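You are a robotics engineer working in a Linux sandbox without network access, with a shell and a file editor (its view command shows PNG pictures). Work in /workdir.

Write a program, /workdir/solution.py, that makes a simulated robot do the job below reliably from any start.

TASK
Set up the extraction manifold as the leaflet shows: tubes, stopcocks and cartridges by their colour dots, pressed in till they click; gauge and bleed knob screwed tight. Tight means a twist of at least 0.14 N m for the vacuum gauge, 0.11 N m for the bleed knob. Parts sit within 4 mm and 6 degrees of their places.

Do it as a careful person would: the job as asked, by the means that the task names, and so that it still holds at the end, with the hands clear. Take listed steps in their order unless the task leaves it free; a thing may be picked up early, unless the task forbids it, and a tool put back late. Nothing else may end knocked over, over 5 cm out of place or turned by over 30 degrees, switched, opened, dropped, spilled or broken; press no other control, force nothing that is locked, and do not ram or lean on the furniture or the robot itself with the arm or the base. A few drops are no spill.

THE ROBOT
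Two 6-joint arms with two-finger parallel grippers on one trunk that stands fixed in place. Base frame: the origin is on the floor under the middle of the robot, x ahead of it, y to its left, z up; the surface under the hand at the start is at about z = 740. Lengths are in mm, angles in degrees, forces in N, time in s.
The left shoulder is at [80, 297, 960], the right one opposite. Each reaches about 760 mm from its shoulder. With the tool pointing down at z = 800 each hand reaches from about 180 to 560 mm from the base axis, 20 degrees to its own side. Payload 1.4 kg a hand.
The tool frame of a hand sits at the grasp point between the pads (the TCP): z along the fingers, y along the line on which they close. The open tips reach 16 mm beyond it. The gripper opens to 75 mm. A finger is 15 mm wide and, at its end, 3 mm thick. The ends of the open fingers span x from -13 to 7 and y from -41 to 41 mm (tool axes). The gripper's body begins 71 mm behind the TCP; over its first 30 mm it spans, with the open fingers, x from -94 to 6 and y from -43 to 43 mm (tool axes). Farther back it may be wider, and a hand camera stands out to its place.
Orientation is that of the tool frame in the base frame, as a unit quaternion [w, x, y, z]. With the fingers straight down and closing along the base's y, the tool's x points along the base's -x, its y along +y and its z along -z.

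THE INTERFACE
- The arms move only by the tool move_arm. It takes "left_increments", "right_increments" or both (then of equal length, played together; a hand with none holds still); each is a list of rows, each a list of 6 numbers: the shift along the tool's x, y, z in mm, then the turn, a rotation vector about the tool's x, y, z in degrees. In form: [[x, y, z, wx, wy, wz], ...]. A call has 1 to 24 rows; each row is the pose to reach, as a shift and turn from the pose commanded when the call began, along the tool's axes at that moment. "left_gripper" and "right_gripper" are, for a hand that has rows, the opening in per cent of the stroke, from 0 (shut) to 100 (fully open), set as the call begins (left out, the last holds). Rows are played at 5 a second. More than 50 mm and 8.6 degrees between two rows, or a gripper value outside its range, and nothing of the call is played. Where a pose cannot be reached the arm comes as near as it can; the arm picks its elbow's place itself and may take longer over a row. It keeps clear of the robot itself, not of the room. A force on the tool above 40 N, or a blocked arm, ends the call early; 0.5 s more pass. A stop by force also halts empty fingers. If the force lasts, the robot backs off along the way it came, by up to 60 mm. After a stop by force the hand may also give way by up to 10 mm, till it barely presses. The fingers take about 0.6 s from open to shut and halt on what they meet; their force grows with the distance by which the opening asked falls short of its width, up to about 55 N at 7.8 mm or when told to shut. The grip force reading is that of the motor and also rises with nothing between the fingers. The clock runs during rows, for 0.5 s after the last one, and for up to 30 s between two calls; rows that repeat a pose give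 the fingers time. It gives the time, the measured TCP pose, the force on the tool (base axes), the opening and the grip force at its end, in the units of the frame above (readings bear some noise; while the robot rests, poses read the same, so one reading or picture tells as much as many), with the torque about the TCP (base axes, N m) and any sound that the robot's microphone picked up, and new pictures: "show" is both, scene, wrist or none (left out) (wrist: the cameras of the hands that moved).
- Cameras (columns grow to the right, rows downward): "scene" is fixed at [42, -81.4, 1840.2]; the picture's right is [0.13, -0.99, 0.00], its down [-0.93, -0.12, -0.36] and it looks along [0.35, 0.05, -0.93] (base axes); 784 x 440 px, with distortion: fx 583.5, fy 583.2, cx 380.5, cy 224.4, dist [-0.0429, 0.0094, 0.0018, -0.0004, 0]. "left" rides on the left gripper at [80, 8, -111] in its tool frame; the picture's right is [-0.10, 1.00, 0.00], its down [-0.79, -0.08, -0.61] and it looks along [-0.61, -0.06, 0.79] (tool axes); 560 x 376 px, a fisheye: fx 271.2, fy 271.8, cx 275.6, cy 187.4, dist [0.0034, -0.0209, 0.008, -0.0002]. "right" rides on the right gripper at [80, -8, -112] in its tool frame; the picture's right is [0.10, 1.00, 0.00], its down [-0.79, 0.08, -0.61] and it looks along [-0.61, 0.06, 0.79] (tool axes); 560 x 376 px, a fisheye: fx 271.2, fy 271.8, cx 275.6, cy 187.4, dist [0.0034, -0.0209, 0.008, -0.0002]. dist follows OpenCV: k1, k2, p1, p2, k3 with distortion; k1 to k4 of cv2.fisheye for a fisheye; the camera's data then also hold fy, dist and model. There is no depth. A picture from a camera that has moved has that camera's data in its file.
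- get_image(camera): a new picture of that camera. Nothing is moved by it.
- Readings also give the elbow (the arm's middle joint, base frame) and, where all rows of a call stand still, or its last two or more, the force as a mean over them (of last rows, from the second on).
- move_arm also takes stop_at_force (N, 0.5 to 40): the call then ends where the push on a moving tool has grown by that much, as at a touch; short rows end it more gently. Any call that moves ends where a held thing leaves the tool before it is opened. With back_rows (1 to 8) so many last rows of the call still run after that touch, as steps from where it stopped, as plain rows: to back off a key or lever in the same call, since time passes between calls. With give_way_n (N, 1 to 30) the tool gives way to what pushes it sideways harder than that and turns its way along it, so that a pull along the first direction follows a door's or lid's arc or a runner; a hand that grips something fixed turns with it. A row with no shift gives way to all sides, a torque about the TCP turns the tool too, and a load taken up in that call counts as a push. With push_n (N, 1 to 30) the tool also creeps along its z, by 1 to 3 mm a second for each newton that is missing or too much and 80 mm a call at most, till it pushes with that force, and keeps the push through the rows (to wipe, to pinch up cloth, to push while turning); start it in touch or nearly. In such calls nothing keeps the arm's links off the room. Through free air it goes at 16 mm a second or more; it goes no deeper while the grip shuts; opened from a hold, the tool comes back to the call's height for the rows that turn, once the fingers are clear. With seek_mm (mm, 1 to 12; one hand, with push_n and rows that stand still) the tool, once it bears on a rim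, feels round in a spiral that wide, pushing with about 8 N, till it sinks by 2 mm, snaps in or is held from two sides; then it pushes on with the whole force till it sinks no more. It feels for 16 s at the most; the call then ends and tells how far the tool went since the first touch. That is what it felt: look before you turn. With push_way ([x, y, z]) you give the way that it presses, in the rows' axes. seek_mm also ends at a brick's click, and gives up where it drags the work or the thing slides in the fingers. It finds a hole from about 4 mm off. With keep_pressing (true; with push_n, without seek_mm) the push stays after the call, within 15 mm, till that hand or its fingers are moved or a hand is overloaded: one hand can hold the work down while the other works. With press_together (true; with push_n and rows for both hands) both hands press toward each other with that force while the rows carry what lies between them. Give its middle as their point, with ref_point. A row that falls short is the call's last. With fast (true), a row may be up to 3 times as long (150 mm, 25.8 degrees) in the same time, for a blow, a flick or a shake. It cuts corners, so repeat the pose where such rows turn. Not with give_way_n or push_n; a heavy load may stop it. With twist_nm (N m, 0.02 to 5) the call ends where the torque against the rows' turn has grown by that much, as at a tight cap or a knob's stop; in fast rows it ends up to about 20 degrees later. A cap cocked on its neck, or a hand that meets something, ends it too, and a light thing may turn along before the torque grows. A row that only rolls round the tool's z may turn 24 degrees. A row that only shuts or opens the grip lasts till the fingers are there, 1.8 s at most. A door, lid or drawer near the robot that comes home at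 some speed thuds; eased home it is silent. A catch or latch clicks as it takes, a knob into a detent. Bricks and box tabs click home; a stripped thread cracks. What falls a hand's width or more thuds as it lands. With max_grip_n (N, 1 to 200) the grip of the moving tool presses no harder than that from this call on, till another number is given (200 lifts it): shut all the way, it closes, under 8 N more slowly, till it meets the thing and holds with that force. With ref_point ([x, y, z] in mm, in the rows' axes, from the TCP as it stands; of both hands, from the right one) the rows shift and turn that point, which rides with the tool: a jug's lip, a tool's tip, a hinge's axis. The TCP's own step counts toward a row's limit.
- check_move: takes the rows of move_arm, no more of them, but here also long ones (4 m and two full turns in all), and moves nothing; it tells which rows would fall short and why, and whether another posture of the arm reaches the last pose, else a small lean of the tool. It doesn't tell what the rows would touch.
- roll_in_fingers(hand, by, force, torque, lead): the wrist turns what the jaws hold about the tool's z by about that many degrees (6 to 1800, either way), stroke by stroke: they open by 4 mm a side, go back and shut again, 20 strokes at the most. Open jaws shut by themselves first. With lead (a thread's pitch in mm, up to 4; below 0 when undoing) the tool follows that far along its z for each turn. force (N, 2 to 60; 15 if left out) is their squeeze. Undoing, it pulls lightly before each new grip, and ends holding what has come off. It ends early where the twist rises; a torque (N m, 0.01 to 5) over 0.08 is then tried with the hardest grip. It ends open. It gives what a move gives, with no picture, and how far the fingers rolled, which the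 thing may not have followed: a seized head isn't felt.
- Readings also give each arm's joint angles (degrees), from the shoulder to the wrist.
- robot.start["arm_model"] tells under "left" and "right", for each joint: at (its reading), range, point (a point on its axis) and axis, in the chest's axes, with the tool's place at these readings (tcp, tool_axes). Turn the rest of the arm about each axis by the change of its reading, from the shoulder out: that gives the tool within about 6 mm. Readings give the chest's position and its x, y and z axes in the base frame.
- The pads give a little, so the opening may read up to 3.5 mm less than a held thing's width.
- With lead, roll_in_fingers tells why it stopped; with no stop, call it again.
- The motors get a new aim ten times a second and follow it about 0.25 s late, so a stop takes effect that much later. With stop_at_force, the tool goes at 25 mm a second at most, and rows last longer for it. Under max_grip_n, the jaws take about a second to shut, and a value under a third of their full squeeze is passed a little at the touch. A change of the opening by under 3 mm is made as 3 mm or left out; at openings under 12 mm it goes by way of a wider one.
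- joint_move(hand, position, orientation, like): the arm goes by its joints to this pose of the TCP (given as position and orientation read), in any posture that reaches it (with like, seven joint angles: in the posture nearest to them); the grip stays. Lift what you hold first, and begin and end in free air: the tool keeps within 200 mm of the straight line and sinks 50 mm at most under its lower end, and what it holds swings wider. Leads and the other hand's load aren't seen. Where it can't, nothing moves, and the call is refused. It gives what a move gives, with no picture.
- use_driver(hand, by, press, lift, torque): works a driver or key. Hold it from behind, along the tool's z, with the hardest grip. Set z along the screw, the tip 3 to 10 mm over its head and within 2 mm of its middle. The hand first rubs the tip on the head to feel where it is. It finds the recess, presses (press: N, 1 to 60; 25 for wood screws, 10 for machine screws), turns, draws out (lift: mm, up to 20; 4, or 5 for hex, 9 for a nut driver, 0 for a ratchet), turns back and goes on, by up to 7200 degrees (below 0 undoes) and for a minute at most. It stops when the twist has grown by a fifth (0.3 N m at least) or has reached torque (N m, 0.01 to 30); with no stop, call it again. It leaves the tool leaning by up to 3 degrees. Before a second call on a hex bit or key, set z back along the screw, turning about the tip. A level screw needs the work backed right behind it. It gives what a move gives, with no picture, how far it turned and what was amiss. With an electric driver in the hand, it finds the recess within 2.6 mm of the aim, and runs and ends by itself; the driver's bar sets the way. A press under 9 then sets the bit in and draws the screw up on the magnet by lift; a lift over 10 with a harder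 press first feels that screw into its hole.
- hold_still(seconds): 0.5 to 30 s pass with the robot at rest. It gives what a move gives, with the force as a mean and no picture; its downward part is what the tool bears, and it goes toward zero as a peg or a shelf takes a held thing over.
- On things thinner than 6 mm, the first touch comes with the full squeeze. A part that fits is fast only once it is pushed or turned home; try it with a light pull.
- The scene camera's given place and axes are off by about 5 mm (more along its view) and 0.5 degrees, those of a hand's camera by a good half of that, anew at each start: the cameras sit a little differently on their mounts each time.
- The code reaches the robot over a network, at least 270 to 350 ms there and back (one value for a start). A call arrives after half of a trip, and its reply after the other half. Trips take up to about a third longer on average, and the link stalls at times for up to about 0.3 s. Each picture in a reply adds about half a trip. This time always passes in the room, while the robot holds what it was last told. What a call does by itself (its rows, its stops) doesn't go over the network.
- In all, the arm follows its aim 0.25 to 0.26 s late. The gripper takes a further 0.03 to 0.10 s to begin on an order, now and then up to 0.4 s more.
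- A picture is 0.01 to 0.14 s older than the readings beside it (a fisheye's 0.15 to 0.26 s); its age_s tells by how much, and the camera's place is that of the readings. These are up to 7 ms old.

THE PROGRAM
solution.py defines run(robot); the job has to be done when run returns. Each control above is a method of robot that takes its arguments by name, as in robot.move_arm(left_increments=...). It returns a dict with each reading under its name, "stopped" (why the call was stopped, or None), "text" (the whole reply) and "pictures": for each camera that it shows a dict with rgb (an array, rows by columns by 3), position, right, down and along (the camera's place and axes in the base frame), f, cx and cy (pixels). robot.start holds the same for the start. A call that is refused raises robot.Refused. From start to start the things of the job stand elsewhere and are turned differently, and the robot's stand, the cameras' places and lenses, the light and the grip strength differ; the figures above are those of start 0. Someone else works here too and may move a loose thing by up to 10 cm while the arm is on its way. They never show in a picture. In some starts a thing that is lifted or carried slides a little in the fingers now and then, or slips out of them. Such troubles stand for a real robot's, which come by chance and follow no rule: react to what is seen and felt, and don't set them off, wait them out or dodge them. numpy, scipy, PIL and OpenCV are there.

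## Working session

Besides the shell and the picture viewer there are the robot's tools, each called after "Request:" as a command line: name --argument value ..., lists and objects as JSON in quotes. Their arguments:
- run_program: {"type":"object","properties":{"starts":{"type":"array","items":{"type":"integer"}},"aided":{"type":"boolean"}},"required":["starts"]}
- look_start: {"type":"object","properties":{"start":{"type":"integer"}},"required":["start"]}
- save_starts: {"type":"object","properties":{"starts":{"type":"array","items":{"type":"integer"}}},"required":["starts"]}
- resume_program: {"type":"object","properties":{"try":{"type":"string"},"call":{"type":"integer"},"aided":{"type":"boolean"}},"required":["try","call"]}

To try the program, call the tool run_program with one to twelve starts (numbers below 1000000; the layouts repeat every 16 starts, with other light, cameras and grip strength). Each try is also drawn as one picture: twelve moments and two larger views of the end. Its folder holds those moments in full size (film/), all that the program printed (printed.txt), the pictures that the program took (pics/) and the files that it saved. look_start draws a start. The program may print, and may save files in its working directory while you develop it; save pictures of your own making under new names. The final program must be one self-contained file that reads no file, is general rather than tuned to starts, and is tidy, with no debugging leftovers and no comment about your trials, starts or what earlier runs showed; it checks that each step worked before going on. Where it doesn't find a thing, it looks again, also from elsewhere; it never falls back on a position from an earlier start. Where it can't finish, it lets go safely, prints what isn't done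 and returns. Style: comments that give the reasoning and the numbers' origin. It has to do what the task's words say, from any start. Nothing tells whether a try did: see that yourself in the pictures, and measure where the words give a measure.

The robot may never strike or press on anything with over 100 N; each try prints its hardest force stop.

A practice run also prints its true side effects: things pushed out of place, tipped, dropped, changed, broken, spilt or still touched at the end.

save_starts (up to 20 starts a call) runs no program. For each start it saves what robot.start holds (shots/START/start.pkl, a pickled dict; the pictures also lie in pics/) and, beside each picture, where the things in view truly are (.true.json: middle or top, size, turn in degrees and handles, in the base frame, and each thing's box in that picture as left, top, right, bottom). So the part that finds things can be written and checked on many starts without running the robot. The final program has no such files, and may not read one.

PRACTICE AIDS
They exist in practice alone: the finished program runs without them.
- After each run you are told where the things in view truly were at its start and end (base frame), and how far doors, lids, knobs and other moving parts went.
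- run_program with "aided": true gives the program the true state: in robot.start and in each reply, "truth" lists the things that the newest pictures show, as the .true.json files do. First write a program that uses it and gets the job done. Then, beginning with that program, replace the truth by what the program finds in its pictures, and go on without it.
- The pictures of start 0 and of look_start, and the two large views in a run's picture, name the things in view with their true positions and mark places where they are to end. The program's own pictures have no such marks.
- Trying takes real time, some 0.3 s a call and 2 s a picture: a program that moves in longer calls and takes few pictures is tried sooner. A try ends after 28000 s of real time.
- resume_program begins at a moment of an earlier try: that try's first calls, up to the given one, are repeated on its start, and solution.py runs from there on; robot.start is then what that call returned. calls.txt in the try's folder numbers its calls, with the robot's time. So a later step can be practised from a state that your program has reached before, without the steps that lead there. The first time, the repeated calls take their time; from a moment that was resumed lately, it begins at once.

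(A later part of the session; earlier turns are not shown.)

```bash
cd /workdir; cat src/f_plan.py
```

```text
# ---------------------------------------------------------------- planning grips

# Round parts: the width between the pads, the width to open for, and places to hold them: the
# height in the part, how far beyond the TCP it lies (the tips end at 16), and a cost.
ROUND_GRIPS = {'tube': (16, 16, ((90, 7, 0), (93, 9, 1), (70, 5, 2), (88, 11, 3), (50, 11, 4))),
               'cartridge': (15.6, 21, ((45, 6, 0), (36, 8, 1), (70, 4, 4), (45, 11, 3), (58, 11, 4), (25, 11, 4),
                                        (45, 13, 6), (68, 13, 7))),
               'stopcock': (12, 12, ((29, 7, 0), (31, 11, 3))), 'plug': (11.4, 11.4, ((20, 9, 0), (21, 12, 3))),
               'gauge': (42, 42, ((30, 4, 0), (30, 9, 1), (37, 4, 2), (34, 11, 3))),
               'knob': (26, 26, ((22, 8, 0), (25, 9, 1), (22, 11, 2), (18, 11, 3)))}
# The fingers open by twice the hand's usual miss on each side, at the least.
SLACK = 3.0
# Costs rank plans by their risk: an easy carry has about 7, and a stop on the way adds this much.
STOPOVER = 12.0


@functools.cache
def grips(kind):
    """All grips on a kind of thing, each with the tool's pose in the thing's frame.

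    Grips that end in the same hold share their key: those that differ by a spin of a round thing,
    and those that are tilted against the lid's bar, which squares itself to the pads.
    """
    if kind == 'rack':
        rows = [(azimuth, lean, 0, 0, 97, 4, width, width + 8, 8 * (width > 6) + abs(lean - 15) / 30)
                for azimuth, width in ((90, 6), (270, 6), (0, 30), (180, 30)) for lean in range(-60, 76, 5)]
    elif kind == 'lid':
        rows = [(azimuth, lean, tilt, x, 32 + tip_drop(lean, 9) + 0.28 * abs(tilt), 9, 24, 34 - abs(tilt) / 2.5,
                 (x / 12) ** 2 + abs(lean) / 15 + abs(tilt))
                for azimuth in (0, 180) for lean in range(-20, 56, 5) for x in (0, -12, 12, -24, 24) for tilt in (0, -7, 7, -14, 14)]
    else:
        width, span, places = ROUND_GRIPS[kind]
        # A stopcock has ten flats, and turns in the fingers unless two of them meet the pads.
        azimuths = range(0, 360, 36 if kind == 'stopcock' else 10)
        rows = [(azimuth, lean, tilt, 0, height, beyond, width, span + abs(tilt) / 3,
                 cost + min(abs(lean - 20) / 15, 4) + abs(tilt) / 4)
                for lean in range(-180, 180, 5) for height, beyond, cost in places
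                for tilt in (range(-30, 31, 10) if kind in VALVE_HOLES and abs(lean) < 75 else (0, -13, 13)[:1 + 2 * (beyond > 12)])
                for azimuth in azimuths]
    azimuth, lean, tilt, x, height, beyond, width, span, cost = np.array(rows, float).T
    axes = turn(2, azimuth) @ turn(0, tilt) @ turn(1, 180 - lean)
    key = np.arange(len(rows)) // (36 if kind in SPINNING else 5 if kind == 'lid' else 1)
    return SimpleNamespace(frame=pose(np.column_stack([x, 0 * x, height]), axes) @ pose(np.outer(-beyond, EZ)),
                           lean=lean, tilt=tilt, height=height, width=width, span=span, cost=cost, key=key)


def tip_drop(lean, beyond):
    """How far the tips' lowest corner is under a point on the tool's axis."""
    return 7.5 * abs(np.sin(np.radians(lean))) + (16 - beyond) * np.cos(np.radians(lean))


def clearance(hand, joints, gap, solids, load=None, within=25.0):
    """How far the arm, and the balls of its load in the tool's frame, are from the solids."""
    frames = links(hand, joints)
    parts = [(frames[6], part) for part in (*hand_balls(hand, round(gap)), load) if part is not None]
    for T, part in parts + [(frames[k], part) for k, part in ARM_BALLS.items()]:
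        gaps = solids.distance(apply(T, part[:, :3]), max(within, 0) + part[:, 3].max() + 1)
        within = min(within, (gaps - part[:, 3]).min())
    return within


def rough_clearance(hand, poses, gaps, solids):
    """The same for many tool poses at once, from the hand's corners alone."""
    corners = [(7.5, 2.7, 16), (-7, 2.7, 16), (7.5, 13, -24), (-39, 13, -24), (-23, 6.5, -4), (-58, 26, -47), (7.5, 26, -47)]
    fixed = [(x, y, z, 3) for x in (-94, -44, 6) for y in (-43, 0, 43) for z in (-62, -92) if x == -94 or y and z == -62]
    fixed = np.array(fixed + [(-OFFSET, 0, -180, 38), (84, -8 * SIDE[hand], -117, 26)])
    fingers = corners + np.outer(gaps / 2, EY)[:, None]
    points = np.concatenate([fingers, fingers * (1, -1, 1), np.tile(fixed[:, :3], (len(poses), 1, 1))], 1)
    points = points @ poses[:, :3, :3].transpose(0, 2, 1) + poses[:, None, :3, 3]
    radii = np.r_[np.zeros(2 * len(corners)), fixed[:, 3]]
    return np.min([(solids.distance(points[:, some].reshape(-1, 3), 8 + radii[some].max()).reshape(len(poses), -1)
                    - radii[some]).min(1) for some in (radii < 5, radii > 5)], 0).clip(max=8)


def strain(joints):
    """A cost for postures near the joints' ends or with the elbow nearly straight."""
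    twisted = np.abs(joints[..., 5]) + np.abs(joints[..., 4] - 90)
    return 4 * (np.maximum(0, 1 - leeway(joints) / 20) ** 2).sum(-1) + twisted / 60


def tightness(room):
    return 20 / (np.maximum(room, -1.9) + 2)


class Site:
    """A pose in which a thing is taken or put, and the grips that a hand can use there.

    The pose is given in the frame of the seat, if there is one; the thing sits `depth` deep in it.
    """

    def __init__(self, world, thing, seat, local, depth=0.0):
        self.thing, self.seat, self.local, self.depth = thing, seat, local, depth
        self.at, self.lift = self.place(), max(depth + 15, 30)
        self.others, self.own = world.obstacles([thing]), Solids(thing.solids(self.at))
        self.table, self.bad_luck, self.guesses, self.checked = grips(thing.kind), world.bad_luck, {}, {}

    def place(self):
        return self.local if self.seat is None else self.seat.pose @ self.local

    def hover(self, frame):
        """The height over a grip from which the tips are well above the thing."""
        return max(self.lift, self.own.high[:, 2].max() + 14 - apply(self.at @ frame, (0, 0, 16))[2])

    def awkward(self, poses):
        return 8 * np.abs(poses[..., 2, 1]) + self.bad_luck(poses)

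    def guess(self, hand):
        """A hopeful cost of each grip, from the joints and the hand's corners."""
        if hand not in self.guesses:
            _, slope, rise = (self.at[2, :3] @ self.table.frame[:, :3, :3]).T
            may_tilt = self.thing.kind != 'lid' or self.at[2, 2] < 0.997
            some = np.flatnonzero((rise < -0.25) & (np.abs(slope) < 0.52) & (may_tilt | (self.table.tilt == 0)))
            poses = self.at @ self.table.frame[some]
            low, high = posture(hand, poses), posture(hand, raised(poses, self.lift))
            able = np.minimum(leeway(low), leeway(high)).min(1) > 3
            some, costs = some[able], np.full(len(slope), np.inf)
            if len(some):
                room = rough_clearance(hand, poses[able], self.table.span[some] + 2 * SLACK, self.others)
                costs[some] = (np.where(room > 0.8, tightness(room), np.inf) + strain(low[able]) + strain(high[able]) / 2
                               + self.awkward(poses[able]) + self.table.cost[some] / 2)
            self.guesses[hand] = costs.reshape(self.table.key[-1] + 1, -1)
        return self.guesses[hand]

    def cost(self, hand, frame, gap, least=0.8):
        """The cost of the open hand's way straight down to a grip; endless if it has less room than asked."""
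        heights = [height for height in (0, 8, 18, 30, 50, 75, 100) if height < self.hover(frame) - 4]
        way = posture(hand, pose(np.outer(heights + [self.hover(frame)], EZ)) @ self.at @ frame)
        room = 8.0 if leeway(way).min() > 1.5 + least else -np.inf
        for joints in way:
            if room < least or clearance(hand, joints, gap, self.own, within=2) < least:
                return np.inf
            room = clearance(hand, joints, gap, self.others, within=room)
        cost = tightness(room) + strain(way[0]) + strain(way[-1]) / 2 + self.awkward(self.at @ frame)
        if self.seat is None:
            eye = apply(links(hand, way[-1])[6], camera_place(hand))
            cost += 3 * screened((self.own.low.min(0) + self.own.high.max(0))[None] / 2, eye, self.others, -2, 25)[0]
        return cost if room >= least else np.inf

    def best(self, hand, key):
        """The cost and number of the best grip with this key."""
        if (hand, key) not in self.checked:
            guesses, best = self.guess(hand)[key], (np.inf, 0)
            for k in np.argsort(guesses)[:8]:
                if guesses[k] < best[0] - 0.5:
                    number = key * len(guesses) + k
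                    cost = self.cost(hand, self.table.frame[number], self.table.span[number] + 2 * SLACK)
                    best = min(best, (cost + self.table.cost[number] / 2, number))
            self.checked[hand, key] = best
        return self.checked[hand, key]

    def opening(self, hand, frame, span):
        """As wide as the fingers can open here without coming much nearer to anything."""
        narrow = self.cost(hand, frame, span + 2 * SLACK, -1.5)
        wider = [span + 2 * slack for slack in (8, 6, 4.5)]
        return next((gap for gap in wider if self.cost(hand, frame, gap, -1.5) < narrow + 0.7), span + 2 * SLACK)

    def spin_for(self, hand, hold, span):
        """The cost and the spin of the best way to put the thing here as it now lies in the hand."""
        spins = spun(2, np.arange(0, 360 if self.thing.kind in SPINNING else 1, 5.0))
        poses = self.at @ spins @ inverse(hold)
        joints, gap, best = posture(hand, poses), span + 2 * SLACK, (np.inf, 0)
        guesses = (tightness(rough_clearance(hand, poses, np.full(len(poses), gap), self.others)) + 1.5 * strain(joints)
                   + self.awkward(poses) + np.where(leeway(joints).min(1) > 0, 0, np.inf))
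        for k in np.argsort(guesses):
            if guesses[k] < best[0] - 0.3:
                best = min(best, (self.cost(hand, spins[k] @ inverse(hold), gap, -1.5), k))
        return best[0], spins[best[1]]


def transfer(start, end):
    """The best way to carry a thing from one site to another in one grip: cost, hand, grip's number."""
    guesses = np.array([start.guess(hand).min(1) + end.guess(hand).min(1) for hand in HANDS])
    best = np.inf, HANDS[0], 0
    for count, cell in enumerate(np.argsort(guesses, axis=None)[:120]):
        # The longer the search has gone on, the more a grip must promise to be worth a check.
        if guesses.flat[cell] >= best[0] - count / 8:
            break
        hand, key = HANDS[cell // guesses.shape[1]], cell % guesses.shape[1]
        cost, number = start.best(hand, key)
        if cost < best[0]:
            best = min(best, (cost + end.best(hand, key)[0], hand, number))
    return best


def rough_grip(site):
    """Any pinch at all of a small thing that no proper grip reaches: hand, tool's pose in the thing, opening."""
    solids, ranked = site.thing.solids(site.at), []
    azimuth, lean, tilt, aside, beyond = np.array(list(itertools.product(
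        range(0, 360, 10), range(-45, 76, 8), range(-40, 41, 10), (0, -4, 4), (5, 9, 13))), float).T
    axes, middle = turn(2, azimuth) @ turn(0, tilt) @ turn(1, 180 - lean), solids[0][0][:3, 3]
    reach = axes[:, :, 1] @ (skin(solids)[:, :3] - middle).T
    gaps = np.minimum(np.ptp(reach, axis=1) + 2 * SLACK, STROKE)
    poses = pose(middle) @ pose(axes=axes) @ pose(np.column_stack([aside, (reach.min(1) + reach.max(1)) / 2, -beyond]))
    # Closing pads turn a thing square to themselves, unless they meet it nearly end on.
    costs = 12 * (axes[:, :, 1] @ site.at[:3, 2]) ** 2 + np.abs(aside) + beyond ** 2 / 20 + site.awkward(poses)
    for hand in HANDS:
        joints = posture(hand, poses)
        some = np.flatnonzero(np.minimum(leeway(joints), leeway(posture(hand, raised(poses, site.lift)))).min(1) > 2)
        room = rough_clearance(hand, poses[some], gaps[some], site.others) if len(some) else np.zeros(0)
        ranked += [(cost, hand, k) for cost, k, free in zip(costs[some] + tightness(room) + strain(joints[some]), some, room) if free > 0]
    for _, hand, k in sorted(ranked)[:1500]:
        if np.isfinite(site.cost(hand, inverse(site.at) @ poses[k], gaps[k], 0)):
            return hand, inverse(site.at) @ poses[k], gaps[k]
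    raise Impasse(f'no hand gets at the {site.thing.name}')


def best_stroke(site):
    """The grip from which a hand turns a valve part farthest: hand, tool's pose in the part, angle."""
    table, ranked = site.table, []
    usable = (table.lean % 10 == 0) & (np.abs(table.lean - 15) < 50) & (table.tilt == 0)
    for hand, key in itertools.product(HANDS, np.unique(table.key[usable & np.isin(table.height, (25, 30))])):
        costs, frames = site.guess(hand)[key].copy(), table.frame[table.key == key]
        gap = table.span[table.key == key][0] + 2 * SLACK
        for k in np.flatnonzero(np.isfinite(costs)):
            if clearance(hand, posture(hand, site.at @ frames[k]), gap, site.others, within=5) < 3.5:
                costs[k] = np.inf
        for k in np.flatnonzero(np.isfinite(costs)):
            worst = np.maximum.accumulate(costs[k - np.arange(15)])
            # Gripping and letting go take as long as turning by 60 degrees and back.
            merits = 100 * np.arange(15) / (np.arange(15) + 6) - 1.5 * worst - 20 * frames[k][2, 0] ** 2
            ranked.append((merits.max(), hand, frames[k], gap, 10 * merits.argmax()))
    for _, hand, frame_, gap, angle in sorted(ranked, key=lambda entry: -entry[0]):
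        if angle >= 20 and np.isfinite([site.cost(hand, spun(2, -a) @ frame_, gap) for a in (0, angle)]).all():
            return hand, frame_, angle
    raise Trouble(f'no hand can turn the {site.thing.name}')


# ---------------------------------------------------------------- planning ways

# All joints but the first, with the hand drawn in and high over everything on the bench.
TUCKED = (5, 100, 55, 90, 0)


def cheapest_chain(costs, true_cost, rounds):
    """The cheapest chain from node 0 to node 1. The costs are hopes: only promising legs are checked."""
    checked = set()
    for _ in range(rounds):
        before = dijkstra(costs, indices=1, return_predecessors=True)[1]
        if before[0] < 0:
            break
        chain = [0]
        while chain[-1] != 1:
            chain.append(before[chain[-1]])
        fresh = [leg for leg in zip(chain, chain[1:]) if leg not in checked]
        if not fresh:
            return chain
        for leg in fresh:
            checked.add(leg)
            costs[leg] = costs[leg[::-1]] = true_cost(*leg)
            if np.isinf(costs[leg]):
                break
    return None


def bench_room(world, thing):
    """A function that tells how far points of the bench are from other things and from its edges."""
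    cells = np.stack(np.meshgrid(np.arange(*AREA[0], 4.0), np.arange(*AREA[1], 4.0), BENCH, indexing='ij'), -1)[:, :, 0]
    solids = Solids([s for t in world.placed([thing]) for s in t.solids()])
    room = np.min([solids.distance(cells.reshape(-1, 3) + height * EZ, 70) for height in (5, 25)], 0)
    # The bench is known to reach a little beyond where things stood on it.
    inside = np.minimum(cells[..., :2] - world.borders[0], world.borders[1] - cells[..., :2]).min(-1)
    room = np.minimum(room.reshape(cells.shape[:2]), np.minimum(inside + 40, cells[..., 0] - 195))

    def lookup(points):
        index = np.clip(np.rint((points[..., :2] - cells[0, 0, :2]) / 4).astype(int), 0, np.array(room.shape) - 1)
        return room[index[..., 0], index[..., 1]]

    return lookup


def footprint(thing, at):
    points = skin(thing.solids(at))[:, :2]
    return points[np.unique(np.rint(points / 12), axis=0, return_index=True)[1]]


def free_holes(world, thing):
    """Sites in the holes of the tray, and for a tube of the rack, in which nothing stands."""
    rows = {'tube': ('tube', 'cartridge'), 'cartridge': ('tube', 'cartridge'), 'stopcock': ('stopcock',), 'plug': ('stopcock',)}
    holes = [(world.tray, (x, *TRAY_ROWS[row][:2]), TRAY_TOP) for row in rows.get(thing.kind, ())
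             for x in TRAY_X[:5 + (row == 'stopcock')]]
    holes += [(world.rack, (x, 0, 4), RACK_TOP) for x in PORTS.values() if thing.kind == 'tube']
    taken = np.array([t.pose[:3, 3] for t in world.placed()])
    return [Site(world, thing, seat, spun(2, angle, place), rim - place[2]) for seat, place, rim in holes
            if np.linalg.norm(taken - apply(seat.pose, place), axis=1).min() > 10
            for angle in ([0] if thing.kind in SPINNING else range(0, 360, 90))]


def free_spots(world, thing):
    """Sites on the open bench: handy for the one arm, for the other, for both, and near the thing."""
    room, sites = bench_room(world, thing), []
    spots = np.stack(np.meshgrid(np.arange(220, 600, 15.0), np.arange(-600, 600, 15.0), BENCH), -1).reshape(-1, 3)
    awkward = [np.abs(np.linalg.norm((spots - shoulder(hand))[:, :2], axis=1) - 360) for hand in HANDS]
    wishes = awkward + [2 * np.maximum(*awkward), np.minimum(*awkward) + np.linalg.norm(spots - thing.pose[:3, 3], axis=1)]
    for rest in RESTS.get(thing.kind, [pose()])[:2]:
        for angle in [0] if thing.kind in SPINNING and rest[2, 2] > 0.9 else range(0, 360, 30):
            free = room(spots[:, None, :2] + footprint(thing, spun(2, angle) @ rest)).min(1)
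            for k in {np.argmin(wish + np.abs(spots[:, 1]) / 10 + 3000 / np.maximum(free, 0.1)) for wish in wishes}:
                if free[k] > 12:
                    sites.append(Site(world, thing, None, spun(2, angle, spots[k]) @ rest))
    return sites


def route(world, start, goals):
    """The first leg of the best chain of carries to one of the goals: hand, grip's number, site."""
    legs = {}

    def true_cost(a, b):
        if b != 1 and (a, b) not in legs:
            legs[a, b] = transfer(sites[a], sites[b])
        return 1 if b == 1 else legs[a, b][0] + STOPOVER

    # Node 1 stands for all goals. Stopovers are only looked at if no single carry is good enough.
    for stopovers in (False, True):
        sites = [start, start] + goals
        if stopovers:
            sites += free_holes(world, start.thing) + (free_spots(world, start.thing) if start.seat is None else [])
        guesses = np.array([np.concatenate([site.guess(hand).min(1) for hand in HANDS]) for site in sites])
        costs = np.array([(guesses + row).min(1) for row in guesses]) + STOPOVER
        costs[1] = costs[:, 1] = [1 if site in goals else np.inf for site in sites]
        chain = cheapest_chain(costs, true_cost, 40)
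        if chain and (stopovers or legs[0, chain[1]][0] < STOPOVER + 10):
            return *legs[0, chain[1]][1:], sites[chain[1]]
    return None


def drag_grips():
    """Ways to pull the lid along the bench: the tool's pose in the lid, whether it hooks, a cost."""
    for azimuth, x, lean, tilt in itertools.product((0, 180), (0, -45, 45, -95, 95), range(-20, 51, 10), (0, -12, 12, -22, 22)):
        axes = turn(2, azimuth) @ turn(0, tilt) @ turn(1, 180 - lean)
        place = x, 0, 31.5 + tip_drop(lean, 9) + 0.28 * abs(tilt)
        yield pose(place, axes) @ pose((0, 0, -9)), False, abs(x) / 30 + abs(lean) / 15 + abs(tilt) / 2
    # Open fingers hook behind the bar with the corners on the camera's side, which reaches farthest.
    for azimuth, x, lean in itertools.product((90, -90), (0, -20, 20), range(0, 56, 5)):
        corner = x, np.sign(azimuth) * (17 + 9 * np.tan(np.radians(lean))), 33
        yield tool_pose(corner, azimuth, lean) @ pose((-7.5, 0, -16)), True, 1 + abs(x) / 10 + (lean / 16) ** 2


def best_drag(world, site):
    """A straight pull that brings the lid nearest to easy reach: hand, tool's pose in it, hook, shift."""
    room, foot = bench_room(world, site.thing), footprint(site.thing, site.at)
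    least = min(10, room(foot).min() - 3)
    grid = np.stack(np.meshgrid(*[np.arange(-30, 31)] * 2, 0, indexing='ij'), -1)[:, :, 0]
    shifts = 10 * grid @ site.at[:3, :3].T
    free = room(shifts[:, :, None, :2] + foot).min(2) > least
    radius = np.min([np.linalg.norm((site.at[:3, 3] + shifts - shoulder(hand))[..., :2], axis=2) for hand in HANDS], 0)
    # What is left to do from each place; a place that only leads on to a good one counts as good too.
    left = np.where(free, np.maximum(radius - 420, 0), np.inf)
    for size in [(1, 3), (3, 1)] * 40:
        left = np.where(free, np.minimum(left, minimum_filter(left, size) + 2), np.inf)
    rays = np.arange(1, 26)[:, None] * spokes(24)[:, None]
    cells = tuple(np.rint(rays[..., k] + 30).astype(int) for k in (0, 1))
    shifts, gains, ranked = 10 * rays @ site.at[:3, :3].T, left[30, 30] - left[cells], []
    for hand, (frame_, hook, cost) in itertools.product(HANDS, drag_grips()):
        gap = 60 if hook else 32
        if leeway(posture(hand, site.at @ frame_)).min() > 3 and np.isfinite(site.cost(hand, frame_, gap, 0.5)):
            joints = posture(hand, pose(shifts) @ site.at @ frame_)
            able = free[cells] & (leeway(joints).min(2) > 3)
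            if hook:
                able &= unit(rays) @ unit(frame_[:3, 0] * (1, 1, 0)) > 0.95
            # A pull that misses the lid's middle tends to turn it.
            lever = np.abs(np.cross(frame_[:3, 3], unit(rays))[..., 2])
            merits = np.where(np.logical_and.accumulate(able, 1), gains, -np.inf)
            for ray, k in enumerate(merits.argmax(1)):
                if merits[ray, k] > 3:
                    ranked.append((merits[ray, k] - 5 * cost - lever[ray, k] / 3, hand, frame_, hook, gap, shifts[ray, k]))
    for _, hand, frame_, hook, gap, shift in sorted(ranked, key=lambda entry: -entry[0]):
        way = posture(hand, pose(np.outer(np.linspace(0, 1, 12), shift)) @ site.at @ frame_)
        if all(clearance(hand, joints, gap, site.others, within=4) > 3 for joints in way):
            return hand, frame_, hook, shift
    return None


def sweep(hand, start, end):
    """About how far the hand's outermost points go, and how far it turns, between two postures."""
    tools = [links(hand, start + (end - start) * share)[6] for share in np.linspace(0, 1, 5)]
    corners = np.array([apply(T, [(0, 0, 16), (100, 0, -120), (-90, 0, -70)]) for T in tools])
    return (4 * np.linalg.norm(np.diff(corners, axis=0), axis=2).max(),
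            4 * max(apart(A, B)[1] for A, B in zip(tools, tools[1:])))


def harm_of_a_fall(world, thing, hold):
    """A function of tool poses: how bad it is if the thing falls there. Worst is high up or over the tank."""
    large = [t for t in world.placed([world.leaflet]) if t.kind not in RESTS or t.seat]
    T, half, _ = block((-118, 118), (-45, 45), (0, TANK_RIM))
    solids = Solids(FURNITURE[:2] + [s for t in large for s in t.solids()] + [(world.tank.pose @ T, half, 0)])
    cells = np.moveaxis(np.mgrid[0:1000:8, -1000:1000:8], 0, -1)
    heights = maximum_filter(solids.top(cells) - BENCH, 7 if thing.kind in RESTS else 3)
    own = Solids(thing.solids(pose()))
    corners = apply(hold, list(itertools.product(*zip(own.low.min(0), own.high.max(0)))))

    def harm(poses):
        points = corners @ np.swapaxes(poses[..., :3, :3], -1, -2) + poses[..., None, :3, 3]
        index = np.clip(np.rint((points[..., :2] - cells[0, 0]) / 8).astype(int), 0, np.array(heights.shape) - 1)
        return 1.5 * ((points[..., 2].min(-1) - BENCH) / 100) ** 2 + heights[index[..., 0], index[..., 1]].max(-1) / 25

    return harm


def find_way(hand, start, end, gap, solids, opening=None, load=None, harm=None):
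    """Postures that lead from one to the other in straight joint moves, clear of the solids.

    The shortest chain through a few postures above both ends is tried; a leg that comes too near
    to something is struck out. The margin shrinks toward the ends, to what they have themselves.
    The fingers take their new opening as the last leg begins. A load goes low over the open bench
    where it can, as a person would carry glassware.
    """
    def room(joints, gaps):
        return min(clearance(hand, joints, some, solids, load, 50) for some in gaps)

    def spare(joints, gaps):
        place = links(hand, joints)[6][:3, 3]
        return room(joints, gaps) - min(margin, *[own - 1 + growth * np.linalg.norm(place - T[:3, 3]) for T, own in ends])

    def true_cost(a, b):
        length, share = sweep(hand, vias[a], vias[b])[0] + 1, 0.0
        while share < 1:
            gaps = [gap] if b != 1 or opening is None else [opening] + [gap] * bool(share * length < 60)
            free = spare(vias[a] + (vias[b] - vias[a]) * share, gaps)
            if free < 0:
                return np.inf
            share += max(free, 5) / length
        return costs[a, b]

    ends = [(links(hand, joints)[6], room(joints, [some])) for joints, some in ((start, gap), (end, opening or gap))]
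    high, low = [np.r_[joints[0], TUCKED] for joints in (start, end)], []
    for (T, _), height, back in itertools.product(ends, (35, 70, 120, 180, 250), (0, 0.6, 1.5)):
        inward = unit((shoulder(hand) - T[:3, 3]) * (1, 1, 0))
        high.append(posture(hand, pose(height * (EZ + back * inward)) @ T))
    lowest, highest = sorted(T[2, 3] + 15 for T, _ in ends)
    for share, level, radius in itertools.product((0, 0.5, 1), (lowest, highest + 10), (80, 170)) if harm else ():
        T = links(hand, start + (end - start) * share)[6]
        low += list(posture(hand, pose(radius * spokes(8, share) + (level - T[2, 3]) * EZ) @ T))
    random = np.random.default_rng(0)
    for nodes, margin, growth, extra in [(high + low, 22, 0.12, 0)] * bool(low) + [(high, 22, 0.12, 0), (high, 12, 0.12, 1), (high, 5, 0.02, 2)]:
        vias = np.vstack([nodes] + [nodes + random.normal(0, (6, 6, 6, 15, 15, 25), np.shape(nodes)) for _ in range(extra)])
        vias = np.vstack([start, end] + [via for via in np.clip(vias, LIMITS[:, 0] + 4, LIMITS[:, 1] - 4) if spare(via, [gap]) > 0])
        costs = np.linalg.norm((vias[:, None] - vias) * (8, 8, 7, 4, 3, 2), axis=2) + 30
        if harm:
            poses = links(hand, np.moveaxis(np.linspace(vias[:, None], vias[None], 9), -1, 0))[6]
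            harms = harm(poses)
            costs += 100 + (np.linalg.norm(np.diff(poses[..., :3, 3], axis=0), axis=-1) * (harms[1:] + harms[:-1]) / 2).sum(0)
        chain = cheapest_chain(costs, true_cost, 400)
        if chain:
            return vias[chain]
    raise Trouble('there is no free way for the arm')
```

```bash
cd /workdir; cat src/a_base.py src/e_world.py src/i_hands.py
```

```text
"""Sets up the extraction manifold with two arms.

Every thing has a model: edges that the cameras match, and solids that the hands keep clear of.
A hand's picture gives the true place of that hand among the things, so each grip and each
insertion is aimed from a picture taken just before it. Lengths are in mm, angles in degrees.
"""
import contextlib
import functools
import itertools
from types import SimpleNamespace

import cv2
import numpy as np
from scipy.ndimage import maximum_filter, minimum_filter
from scipy.optimize import linear_sum_assignment
from scipy.sparse.csgraph import dijkstra
from scipy.spatial.transform import Rotation

BENCH = 740.0
HANDS = ('left', 'right')
EX, EY, EZ = np.eye(3)


class Trouble(Exception):
    """A step that did not work out."""


class Impasse(Trouble):
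    """A step that will not work out by trying it again at once."""


# ---------------------------------------------------------------- poses

def turn(axis, angle):
    """Rotation matrix about the axis 0, 1 or 2. This and the next two also work on arrays."""
    c, s = np.cos(np.radians(angle)), np.sin(np.radians(angle))
    i, j = (axis + 1) % 3, (axis + 2) % 3
    matrix = np.zeros(np.shape(angle) + (3, 3))
    matrix[..., axis, axis] = 1
    matrix[..., i, i] = matrix[..., j, j] = c
    matrix[..., i, j], matrix[..., j, i] = -s, s
    return matrix


def pose(place=(0, 0, 0), axes=np.eye(3)):
    matrix = np.zeros((np.shape(place)[:-1] or axes.shape[:-2]) + (4, 4))
    matrix[..., :3, :3], matrix[..., :3, 3], matrix[..., 3, 3] = axes, place, 1
    return matrix


def spun(axis, angle, place=(0, 0, 0)):
    return pose(place, turn(axis, angle))


def inverse(T):
    return pose(-T[:3, :3].T @ T[:3, 3], T[:3, :3].T)


def apply(T, points):
    return np.asarray(points, float) @ T[:3, :3].T + T[:3, 3]


def from_row(row):
    """Pose of a shift and a rotation vector, as in a row of move_arm."""
    return pose(row[:3], Rotation.from_rotvec(row[3:], degrees=True).as_matrix())


def to_row(T):
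    return np.r_[T[:3, 3], Rotation.from_matrix(T[:3, :3]).as_rotvec(degrees=True)]


def nudged(T, row):
    """A pose shifted, and turned about its own origin, by a row in the base's axes."""
    return pose(T[:3, 3] + row[:3], from_row(row)[:3, :3] @ T[:3, :3])


def apart(A, B):
    """Distance and angle between two poses."""
    row = to_row(inverse(A) @ B)
    return np.linalg.norm(row[:3]), np.linalg.norm(row[3:])


def unit(v):
    return v / (np.linalg.norm(v, axis=-1, keepdims=True) + 1e-12)


def heading(v):
    return np.degrees(np.arctan2(v[1], v[0]))


def angle_between(a, b):
    return np.degrees(np.arccos(np.clip(unit(a) @ unit(b), -1, 1)))


def raised(T, height):
    return pose((0, 0, height)) @ T


def tool_pose(place, azimuth, lean):
    """Fingers down, closing level, their tips swung forward by lean toward the azimuth."""
    return pose(place, turn(2, azimuth) @ turn(1, 180 - lean))


# ---------------------------------------------------------------- the bench

# Where things of this job can lie: within the arms' reach, short of the next bench's kit.
AREA = ((160, 900), (-740, 680))
# The bench top, and the robot's plate, mast and arm columns out to where check_move refuses a pose.
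FURNITURE = [block((0, 1500), (-1500, 1500), (BENCH - 200, BENCH - 1)), block((-150, 174), (-424, 424), (790, 855)),
             block((-150, 40), (-70, 70), (855, 1600))] + [rod(71, 855, 1010, *shoulder(hand)[:2]) for hand in HANDS]


class World:
    """All things, where they are believed to be."""

    def __init__(self):
        for kind in ('tank', 'rack', 'lid', 'leaflet', 'tray', 'stand', 'gauge', 'knob', 'plug'):
            setattr(self, kind, Thing(kind))
        self.parts = {kind: [Thing(kind) for _ in COLOURS] for kind in TRAY_ROWS}
        self.things = [self.tank, self.rack, self.lid, self.leaflet, self.tray, self.stand, self.gauge,
                       self.knob, self.plug] + sum(self.parts.values(), [])
        self.stocked = False
        self.borders, self.mishaps = None, []

    def placed(self, without=()):
        """Things with a known place; one that fell from a hand has none."""
        return [t for t in self.things if t.pose is not None and t.holder is None and t not in without
                and not (t.astray and t.pose[2, 3] > BENCH + 30)]

    def riders(self, thing):
        return [t for t in self.things if t.seat is thing]

    def put(self, thing, T):
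        """Give a thing a new pose; what stands in it goes along."""
        for rider in self.riders(thing) if thing.pose is not None else ():
            rider.pose = T @ inverse(thing.pose) @ rider.pose
        thing.pose = T

    def obstacles(self, without=(), more=()):
        return Solids(FURNITURE + [s for t in self.placed(without) for s in t.solids()] + list(more))

    def fallen(self):
        """The solids of things that fell from a hand, as high as they can have landed."""
        return [s for t in self.things if t.astray for s in t.solids(raised(t.pose, min(0, BENCH + TANK_RIM - t.pose[2, 3])))]

    def ground(self, area, thing):
        """Points on which a thing may rest: the bench, and for one that fell also the large things."""
        points = np.stack(np.meshgrid(*[np.arange(*span, 4.0) for span in area], BENCH), -1).reshape(-1, 3)
        if thing.astray:
            large = [t for t in self.placed([thing, self.leaflet]) if t.kind not in RESTS]
            points[:, 2] = Solids([s for t in large for s in t.solids(clear=False)]).top(points)
        return points

    def sunk(self, thing):
        """How far a thing reaches down into the tank."""
        points = apply(inverse(self.tank.pose), skin(thing.solids())[:, :3])
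        return np.max(TANK_RIM - points[(np.abs(points[:, :2]) < (111, 38)).all(1), 2], initial=0)

    def bad_luck(self, poses):
        """A cost for tool poses like those in which something went wrong, so that a new try differs."""
        return sum(4 * (np.linalg.norm((poses - T)[..., :3, 3], axis=-1) < 50)
                   * (np.linalg.norm((poses - T)[..., :3, :3], axis=(-2, -1)) < 0.5) for T in self.mishaps)

    def mark_borders(self):
        solids = Solids([s for t in self.placed() for s in t.solids()])
        self.borders = solids.low.min(0)[:2], solids.high.max(0)[:2]

    def screens(self, without=(), more=()):
        return Solids(FURNITURE[1:] + [s for t in self.placed(without) for s in t.solids(clear=False)] + list(more))

    def edges(self, thing, without=()):
        """A thing's own edges, with those of the parts in it where these stand in plain view."""
        if thing is self.tray and not self.riders(thing):
            filled = [moved(pose((x, y, z)), Thing(kind).edges) for kind, (y, z, _) in TRAY_ROWS.items()
                      for x in TRAY_X[:5]]
            return np.vstack([thing.edges] + [edges[edges[:, 2] > 45] for edges in filled] * (not self.stocked))
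        riders = [r for r in self.riders(thing) if r not in without and thing in (self.tray, self.lid)]
        return np.vstack([thing.edges] + [moved(inverse(thing.pose) @ r.pose, r.edges) for r in riders])


# ---------------------------------------------------------------- taking and placing

# Where to try next if a part misses its hole: across and along the closing line. Across comes
# first, as only that way can a part have shifted between the pads.
ASIDE = ((0, 0), (0, 0), (1.5, 0), (-1.5, 0), (0, 1.5), (0, -1.5), (3, 0), (-3, 0), (4.5, 0), (-4.5, 0))


class Handler(Scout):
    """Takes things and puts them down, each time aiming from a picture taken just before."""

    def lower(self, arm, T, step):
        """Go down to a pose or till something bears; friction can fake a light touch, so it is tried twice."""
        for force in (6, 11):
            if arm.line(T, step, stop_at_force=force) or arm.place()[2, 3] < T[2, 3] + 6.5:
                return

    def approach(self, arm, site, frame_, opening):
        """Bring the open fingers round a thing."""
        thing = site.thing

        def at(height):
            return raised(thing.pose @ frame_, height)

        self.travel(arm, at(site.hover(frame_)), opening)
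        self.confirm(arm, thing)
        if max(apart(site.at, thing.pose)) > 6:
            raise Trouble(f'the {thing.name} is not quite where it seemed')
        if site.hover(frame_) > 36:
            arm.line(at(site.hover(frame_) - 9), 4)
        arm.line(at(18), 6)
        if thing.seat is None:
            self.confirm(arm, thing)
        self.lower(arm, at(0), 4)
        if apart(arm.place(), at(0))[0] > 7:
            thing.astray = thing.seat is None
            raise Trouble(f'the fingers do not get round the {thing.name}')

    def seize(self, arm, site, number):
        thing, table = site.thing, site.table
        frame_, width, span = table.frame[number], table.width[number], table.span[number]
        opening = site.opening(arm.hand, frame_, span)
        self.approach(arm, site, frame_, opening)
        # The pads bring a thing into the middle and square it to themselves; the rest of a miss stays.
        miss = to_row(inverse(arm.place()) @ thing.pose @ frame_) * (1, 0, 1, 0, 1, 0)
        arm.grip(0, max_grip_n=200)
        if not width - PAD_GIVE < arm.gap < span + 2.5:
            thing.astray = thing.seat is None or arm.gap < width
            arm.grip(opening)
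            raise Trouble(f'the fingers missed the {thing.name}')
        if thing is self.world.lid:
            frame_ = table.frame[table.key == table.key[number]][0]
        arm.take(thing, from_row(miss) @ inverse(frame_), width, span)

    def put(self, arm, site):
        """Set the held thing into a site and let go of it."""
        thing, planned, spin = arm.load, None, None

        def at(height):
            return raised(site.place() @ spin @ inverse(arm.hold), height)

        for across, along in ASIDE:
            # A thing that has slid far in the fingers needs another pose of the hand.
            for _ in range(2):
                if planned is None or max(apart(planned, arm.hold)) > 6:
                    planned, (cost, spin) = arm.hold, site.spin_for(arm.hand, arm.hold, arm.span)
                    if np.isinf(cost):
                        raise Trouble(f'the {thing.name} lies badly in the hand')
                    self.travel(arm, at(site.lift))
                    if site.seat is self.world.tray or site.seat and thing.kind in VALVE_HOLES:
                        self.confirm(arm, site.seat)
                    else:
                        self.match(arm.view())
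            arm.line(at(site.depth + 12), 3.5)
            self.match(arm.view())
            closing = unit(at(0)[:3, 1] * (1, 1, 0))
            aside = across * np.cross(closing, EZ) + along * closing
            aim = pose(aside) @ at(0)
            # Near full stretch a small turn of the tool is a large one of the elbow, which overshoots.
            if site.seat is self.world.lid and apart(aim, arm.place())[1] < 2.5:
                aim = pose(aside - self.offset(arm, site)) @ arm.place()
            # Short steps use up the joints' friction before the part meets the rim.
            for height in (5.5, 3, 2.5, 2):
                arm.line(raised(aim, site.depth + height), 2, stop_at_force=8)
                if height < 4 and np.hypot(*(self.offset(arm, site) - aside)[:2]) < 0.6:
                    break
            if site.seat is self.world.lid:
                arm.line(raised(aim, site.depth - 4), 1.5)
                seated = self.click_home(arm, site)
            else:
                self.lower(arm, raised(aim, -4), 2 if site.depth < 30 else 4.5)
                seated = self.offset(arm, site)[2] < max(3.5, site.depth / 6)
            if seated:
                if site.seat is self.world.tank and thing.kind in VALVE_HOLES:
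                    arm.press(8)
                self.release(arm, site, spin)
                return
            arm.line(raised(arm.place(), site.depth + 14 - self.offset(arm, site)[2]), 5, trust=0)
        raise Trouble(f'the {thing.name} does not go in')

    def offset(self, arm, site):
        """How far the foot of the thing in the hand is from its place."""
        return (arm.place() @ arm.hold - site.place())[:3, 3]

    def click_home(self, arm, site):
        """Press a part into its socket till it snaps. False if it has missed the socket.

        One that is in but does not snap stays there: pulling it out would lift the lid.
        """
        part, rim = arm.load, site.depth - 2.5
        # The fits take up to 25 N, and friction in the joints eats some 6 N of what is asked.
        for most in (32, 41):
            # A cartridge is tight from the start; the other parts drop most of the way.
            part.done = arm.press(most, np.inf if part.kind == 'cartridge' else site.place()[2, 3] + rim)
            offset = self.offset(arm, site)
            if part.done or np.hypot(*offset[:2]) > 4.5 or not -4 < offset[2] < rim:
                return part.done
        return True

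    def release(self, arm, site, spin):
        thing = arm.load
        frame_ = spin @ inverse(arm.hold)
        arm.relax()
        if site.seat is None:
            site.local = pose(self.offset(arm, site) * (1, 1, 0)) @ site.local
        arm.load = thing.holder = None
        self.settle(thing, site, spin)
        arm.grip(site.opening(arm.hand, frame_, arm.span))
        arm.line(raised(arm.place(), site.hover(frame_)))

    def set_down(self, arm):
        """Get rid of a held thing where it can be taken anew: in a free hole, or else on the bench."""
        thing = arm.load
        for find in (free_holes, free_spots):
            sites = find(self.world, thing)
            costs = [site.spin_for(arm.hand, arm.hold, arm.span)[0] for site in sites]
            for k in np.argsort(costs)[:2]:
                if arm.load and np.isfinite(costs[k]):
                    with contextlib.suppress(Trouble):
                        self.put(arm, sites[k])
        if arm.load:
            self.let_go(arm)

    def let_go(self, arm):
        """Lower a held thing, leaning as it does, onto the most open spot in reach."""
        thing, room, now = arm.load, bench_room(self.world, arm.load), pose(axes=arm.place()[:3, :3])
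        points = skin(thing.solids(now @ arm.hold))[:, :3]
        height = BENCH + 30 - min(points[:, 2].min(), -12)
        spots = [spun(2, swing, shoulder(arm.hand) * (1, 1, 0)) @ spun(2, yaw, (radius, 0, height))
                 for swing in range(-72, 73, 8) for radius in (280, 350, 420) for yaw in range(0, 360, 20)]
        spot = min(spots, key=lambda T: strain(posture(arm.hand, T @ now)) + 600 / max(room(apply(T, points)).min(), 1))
        self.travel(arm, spot @ now)
        self.lower(arm, raised(spot @ now, -36), 3)
        arm.relax()
        arm.lose()
        arm.grip(STROKE)
        arm.withdraw()

    def fetch(self, site):
        """Get a small thing out of an awkward place with any pinch, and put it where it can be taken properly."""
        hand, frame_, opening = rough_grip(site)
        arm, thing = self.arms[hand], site.thing
        self.approach(arm, site, frame_, opening)
        arm.grip(0, max_grip_n=25)
        if arm.gap < 3:
            thing.astray = True
            arm.grip(opening)
            raise Trouble(f'the fingers missed the {thing.name}')
        # It may still turn between the pads, so only nearly shut fingers mean that it is lost.
        arm.take(thing, inverse(frame_), PAD_GIVE + 3, opening)
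        arm.withdraw()
        self.let_go(arm)

    def drag(self, site):
        """Pull the lid along the bench toward where it can be lifted."""
        pull = best_drag(self.world, site)
        if pull is None:
            raise Impasse('the lid is out of reach')
        hand, frame_, hook, shift = pull
        arm, opening = self.arms[hand], 60 if hook else 32
        self.approach(arm, site, frame_, opening)
        if not hook:
            arm.grip(0, max_grip_n=30)
        # The soft wrist is set against the lid's friction of about 2 N, and a hook is kept down.
        start, force = arm.place(), 2 * unit(shift) - 1.0 * hook * EZ
        count = int(np.linalg.norm(shift) / 7) + 1
        arm.follow([straining(hand, pose(shift * k / count) @ start, force * min(1, k / 3), 16 * EZ)
                    for k in range(1, count + 1)], 0, stop_at_force=18)
        arm.relax()
        self.world.put(site.thing, pose((arm.place() - start)[:3, 3] * (1, 1, 0)) @ site.thing.pose)
        site.thing.astray = True
        arm.grip(opening)
        arm.withdraw()

    def recover(self, thing, sites):
        """Get back to empty hands and a known place for the thing."""
        for arm in self.arms.values():
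            arm.withdraw()
            if arm.load:
                self.set_down(arm)
        self.catch_up()
        if thing.astray:
            self.relocate(thing, sites)

    def bring(self, thing, goals):
        """Carry a thing to one of the sites that `goals` gives, with as many stops and new tries as it needs."""
        sites, reason = goals(), 'it takes too many stops'
        for _ in range(10):
            try:
                self.recover(thing, sites)
                local = thing.pose if thing.seat is None else inverse(thing.seat.pose) @ thing.pose
                start, ends = Site(self.world, thing, thing.seat, local, thing.depth), goals()
                if not ends:
                    return
                leg = route(self.world, start, ends)
                if leg:
                    hand, number, end = leg
                    arm, sites = self.arms[hand], [start, end]
                    self.seize(arm, start, number)
                    arm.line(raised(arm.place(), start.lift))
                    self.put(arm, end)
                    if end in ends:
                        return
                elif thing is self.world.lid and start.own.high[:, 2].max() < BENCH + LID_TOP + 5:
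                    self.drag(start)
                elif thing.kind in RESTS and thing.seat is None:
                    self.fetch(start)
                else:
                    raise Impasse(f'no hand can bring the {thing.name} to its place')
            except Impasse:
                raise
            except Trouble as trouble:
                reason = trouble
                self.world.mishaps += [arm.place() for arm in self.arms.values()]
        raise Impasse(f'gave up on the {thing.name}: {reason}')
```

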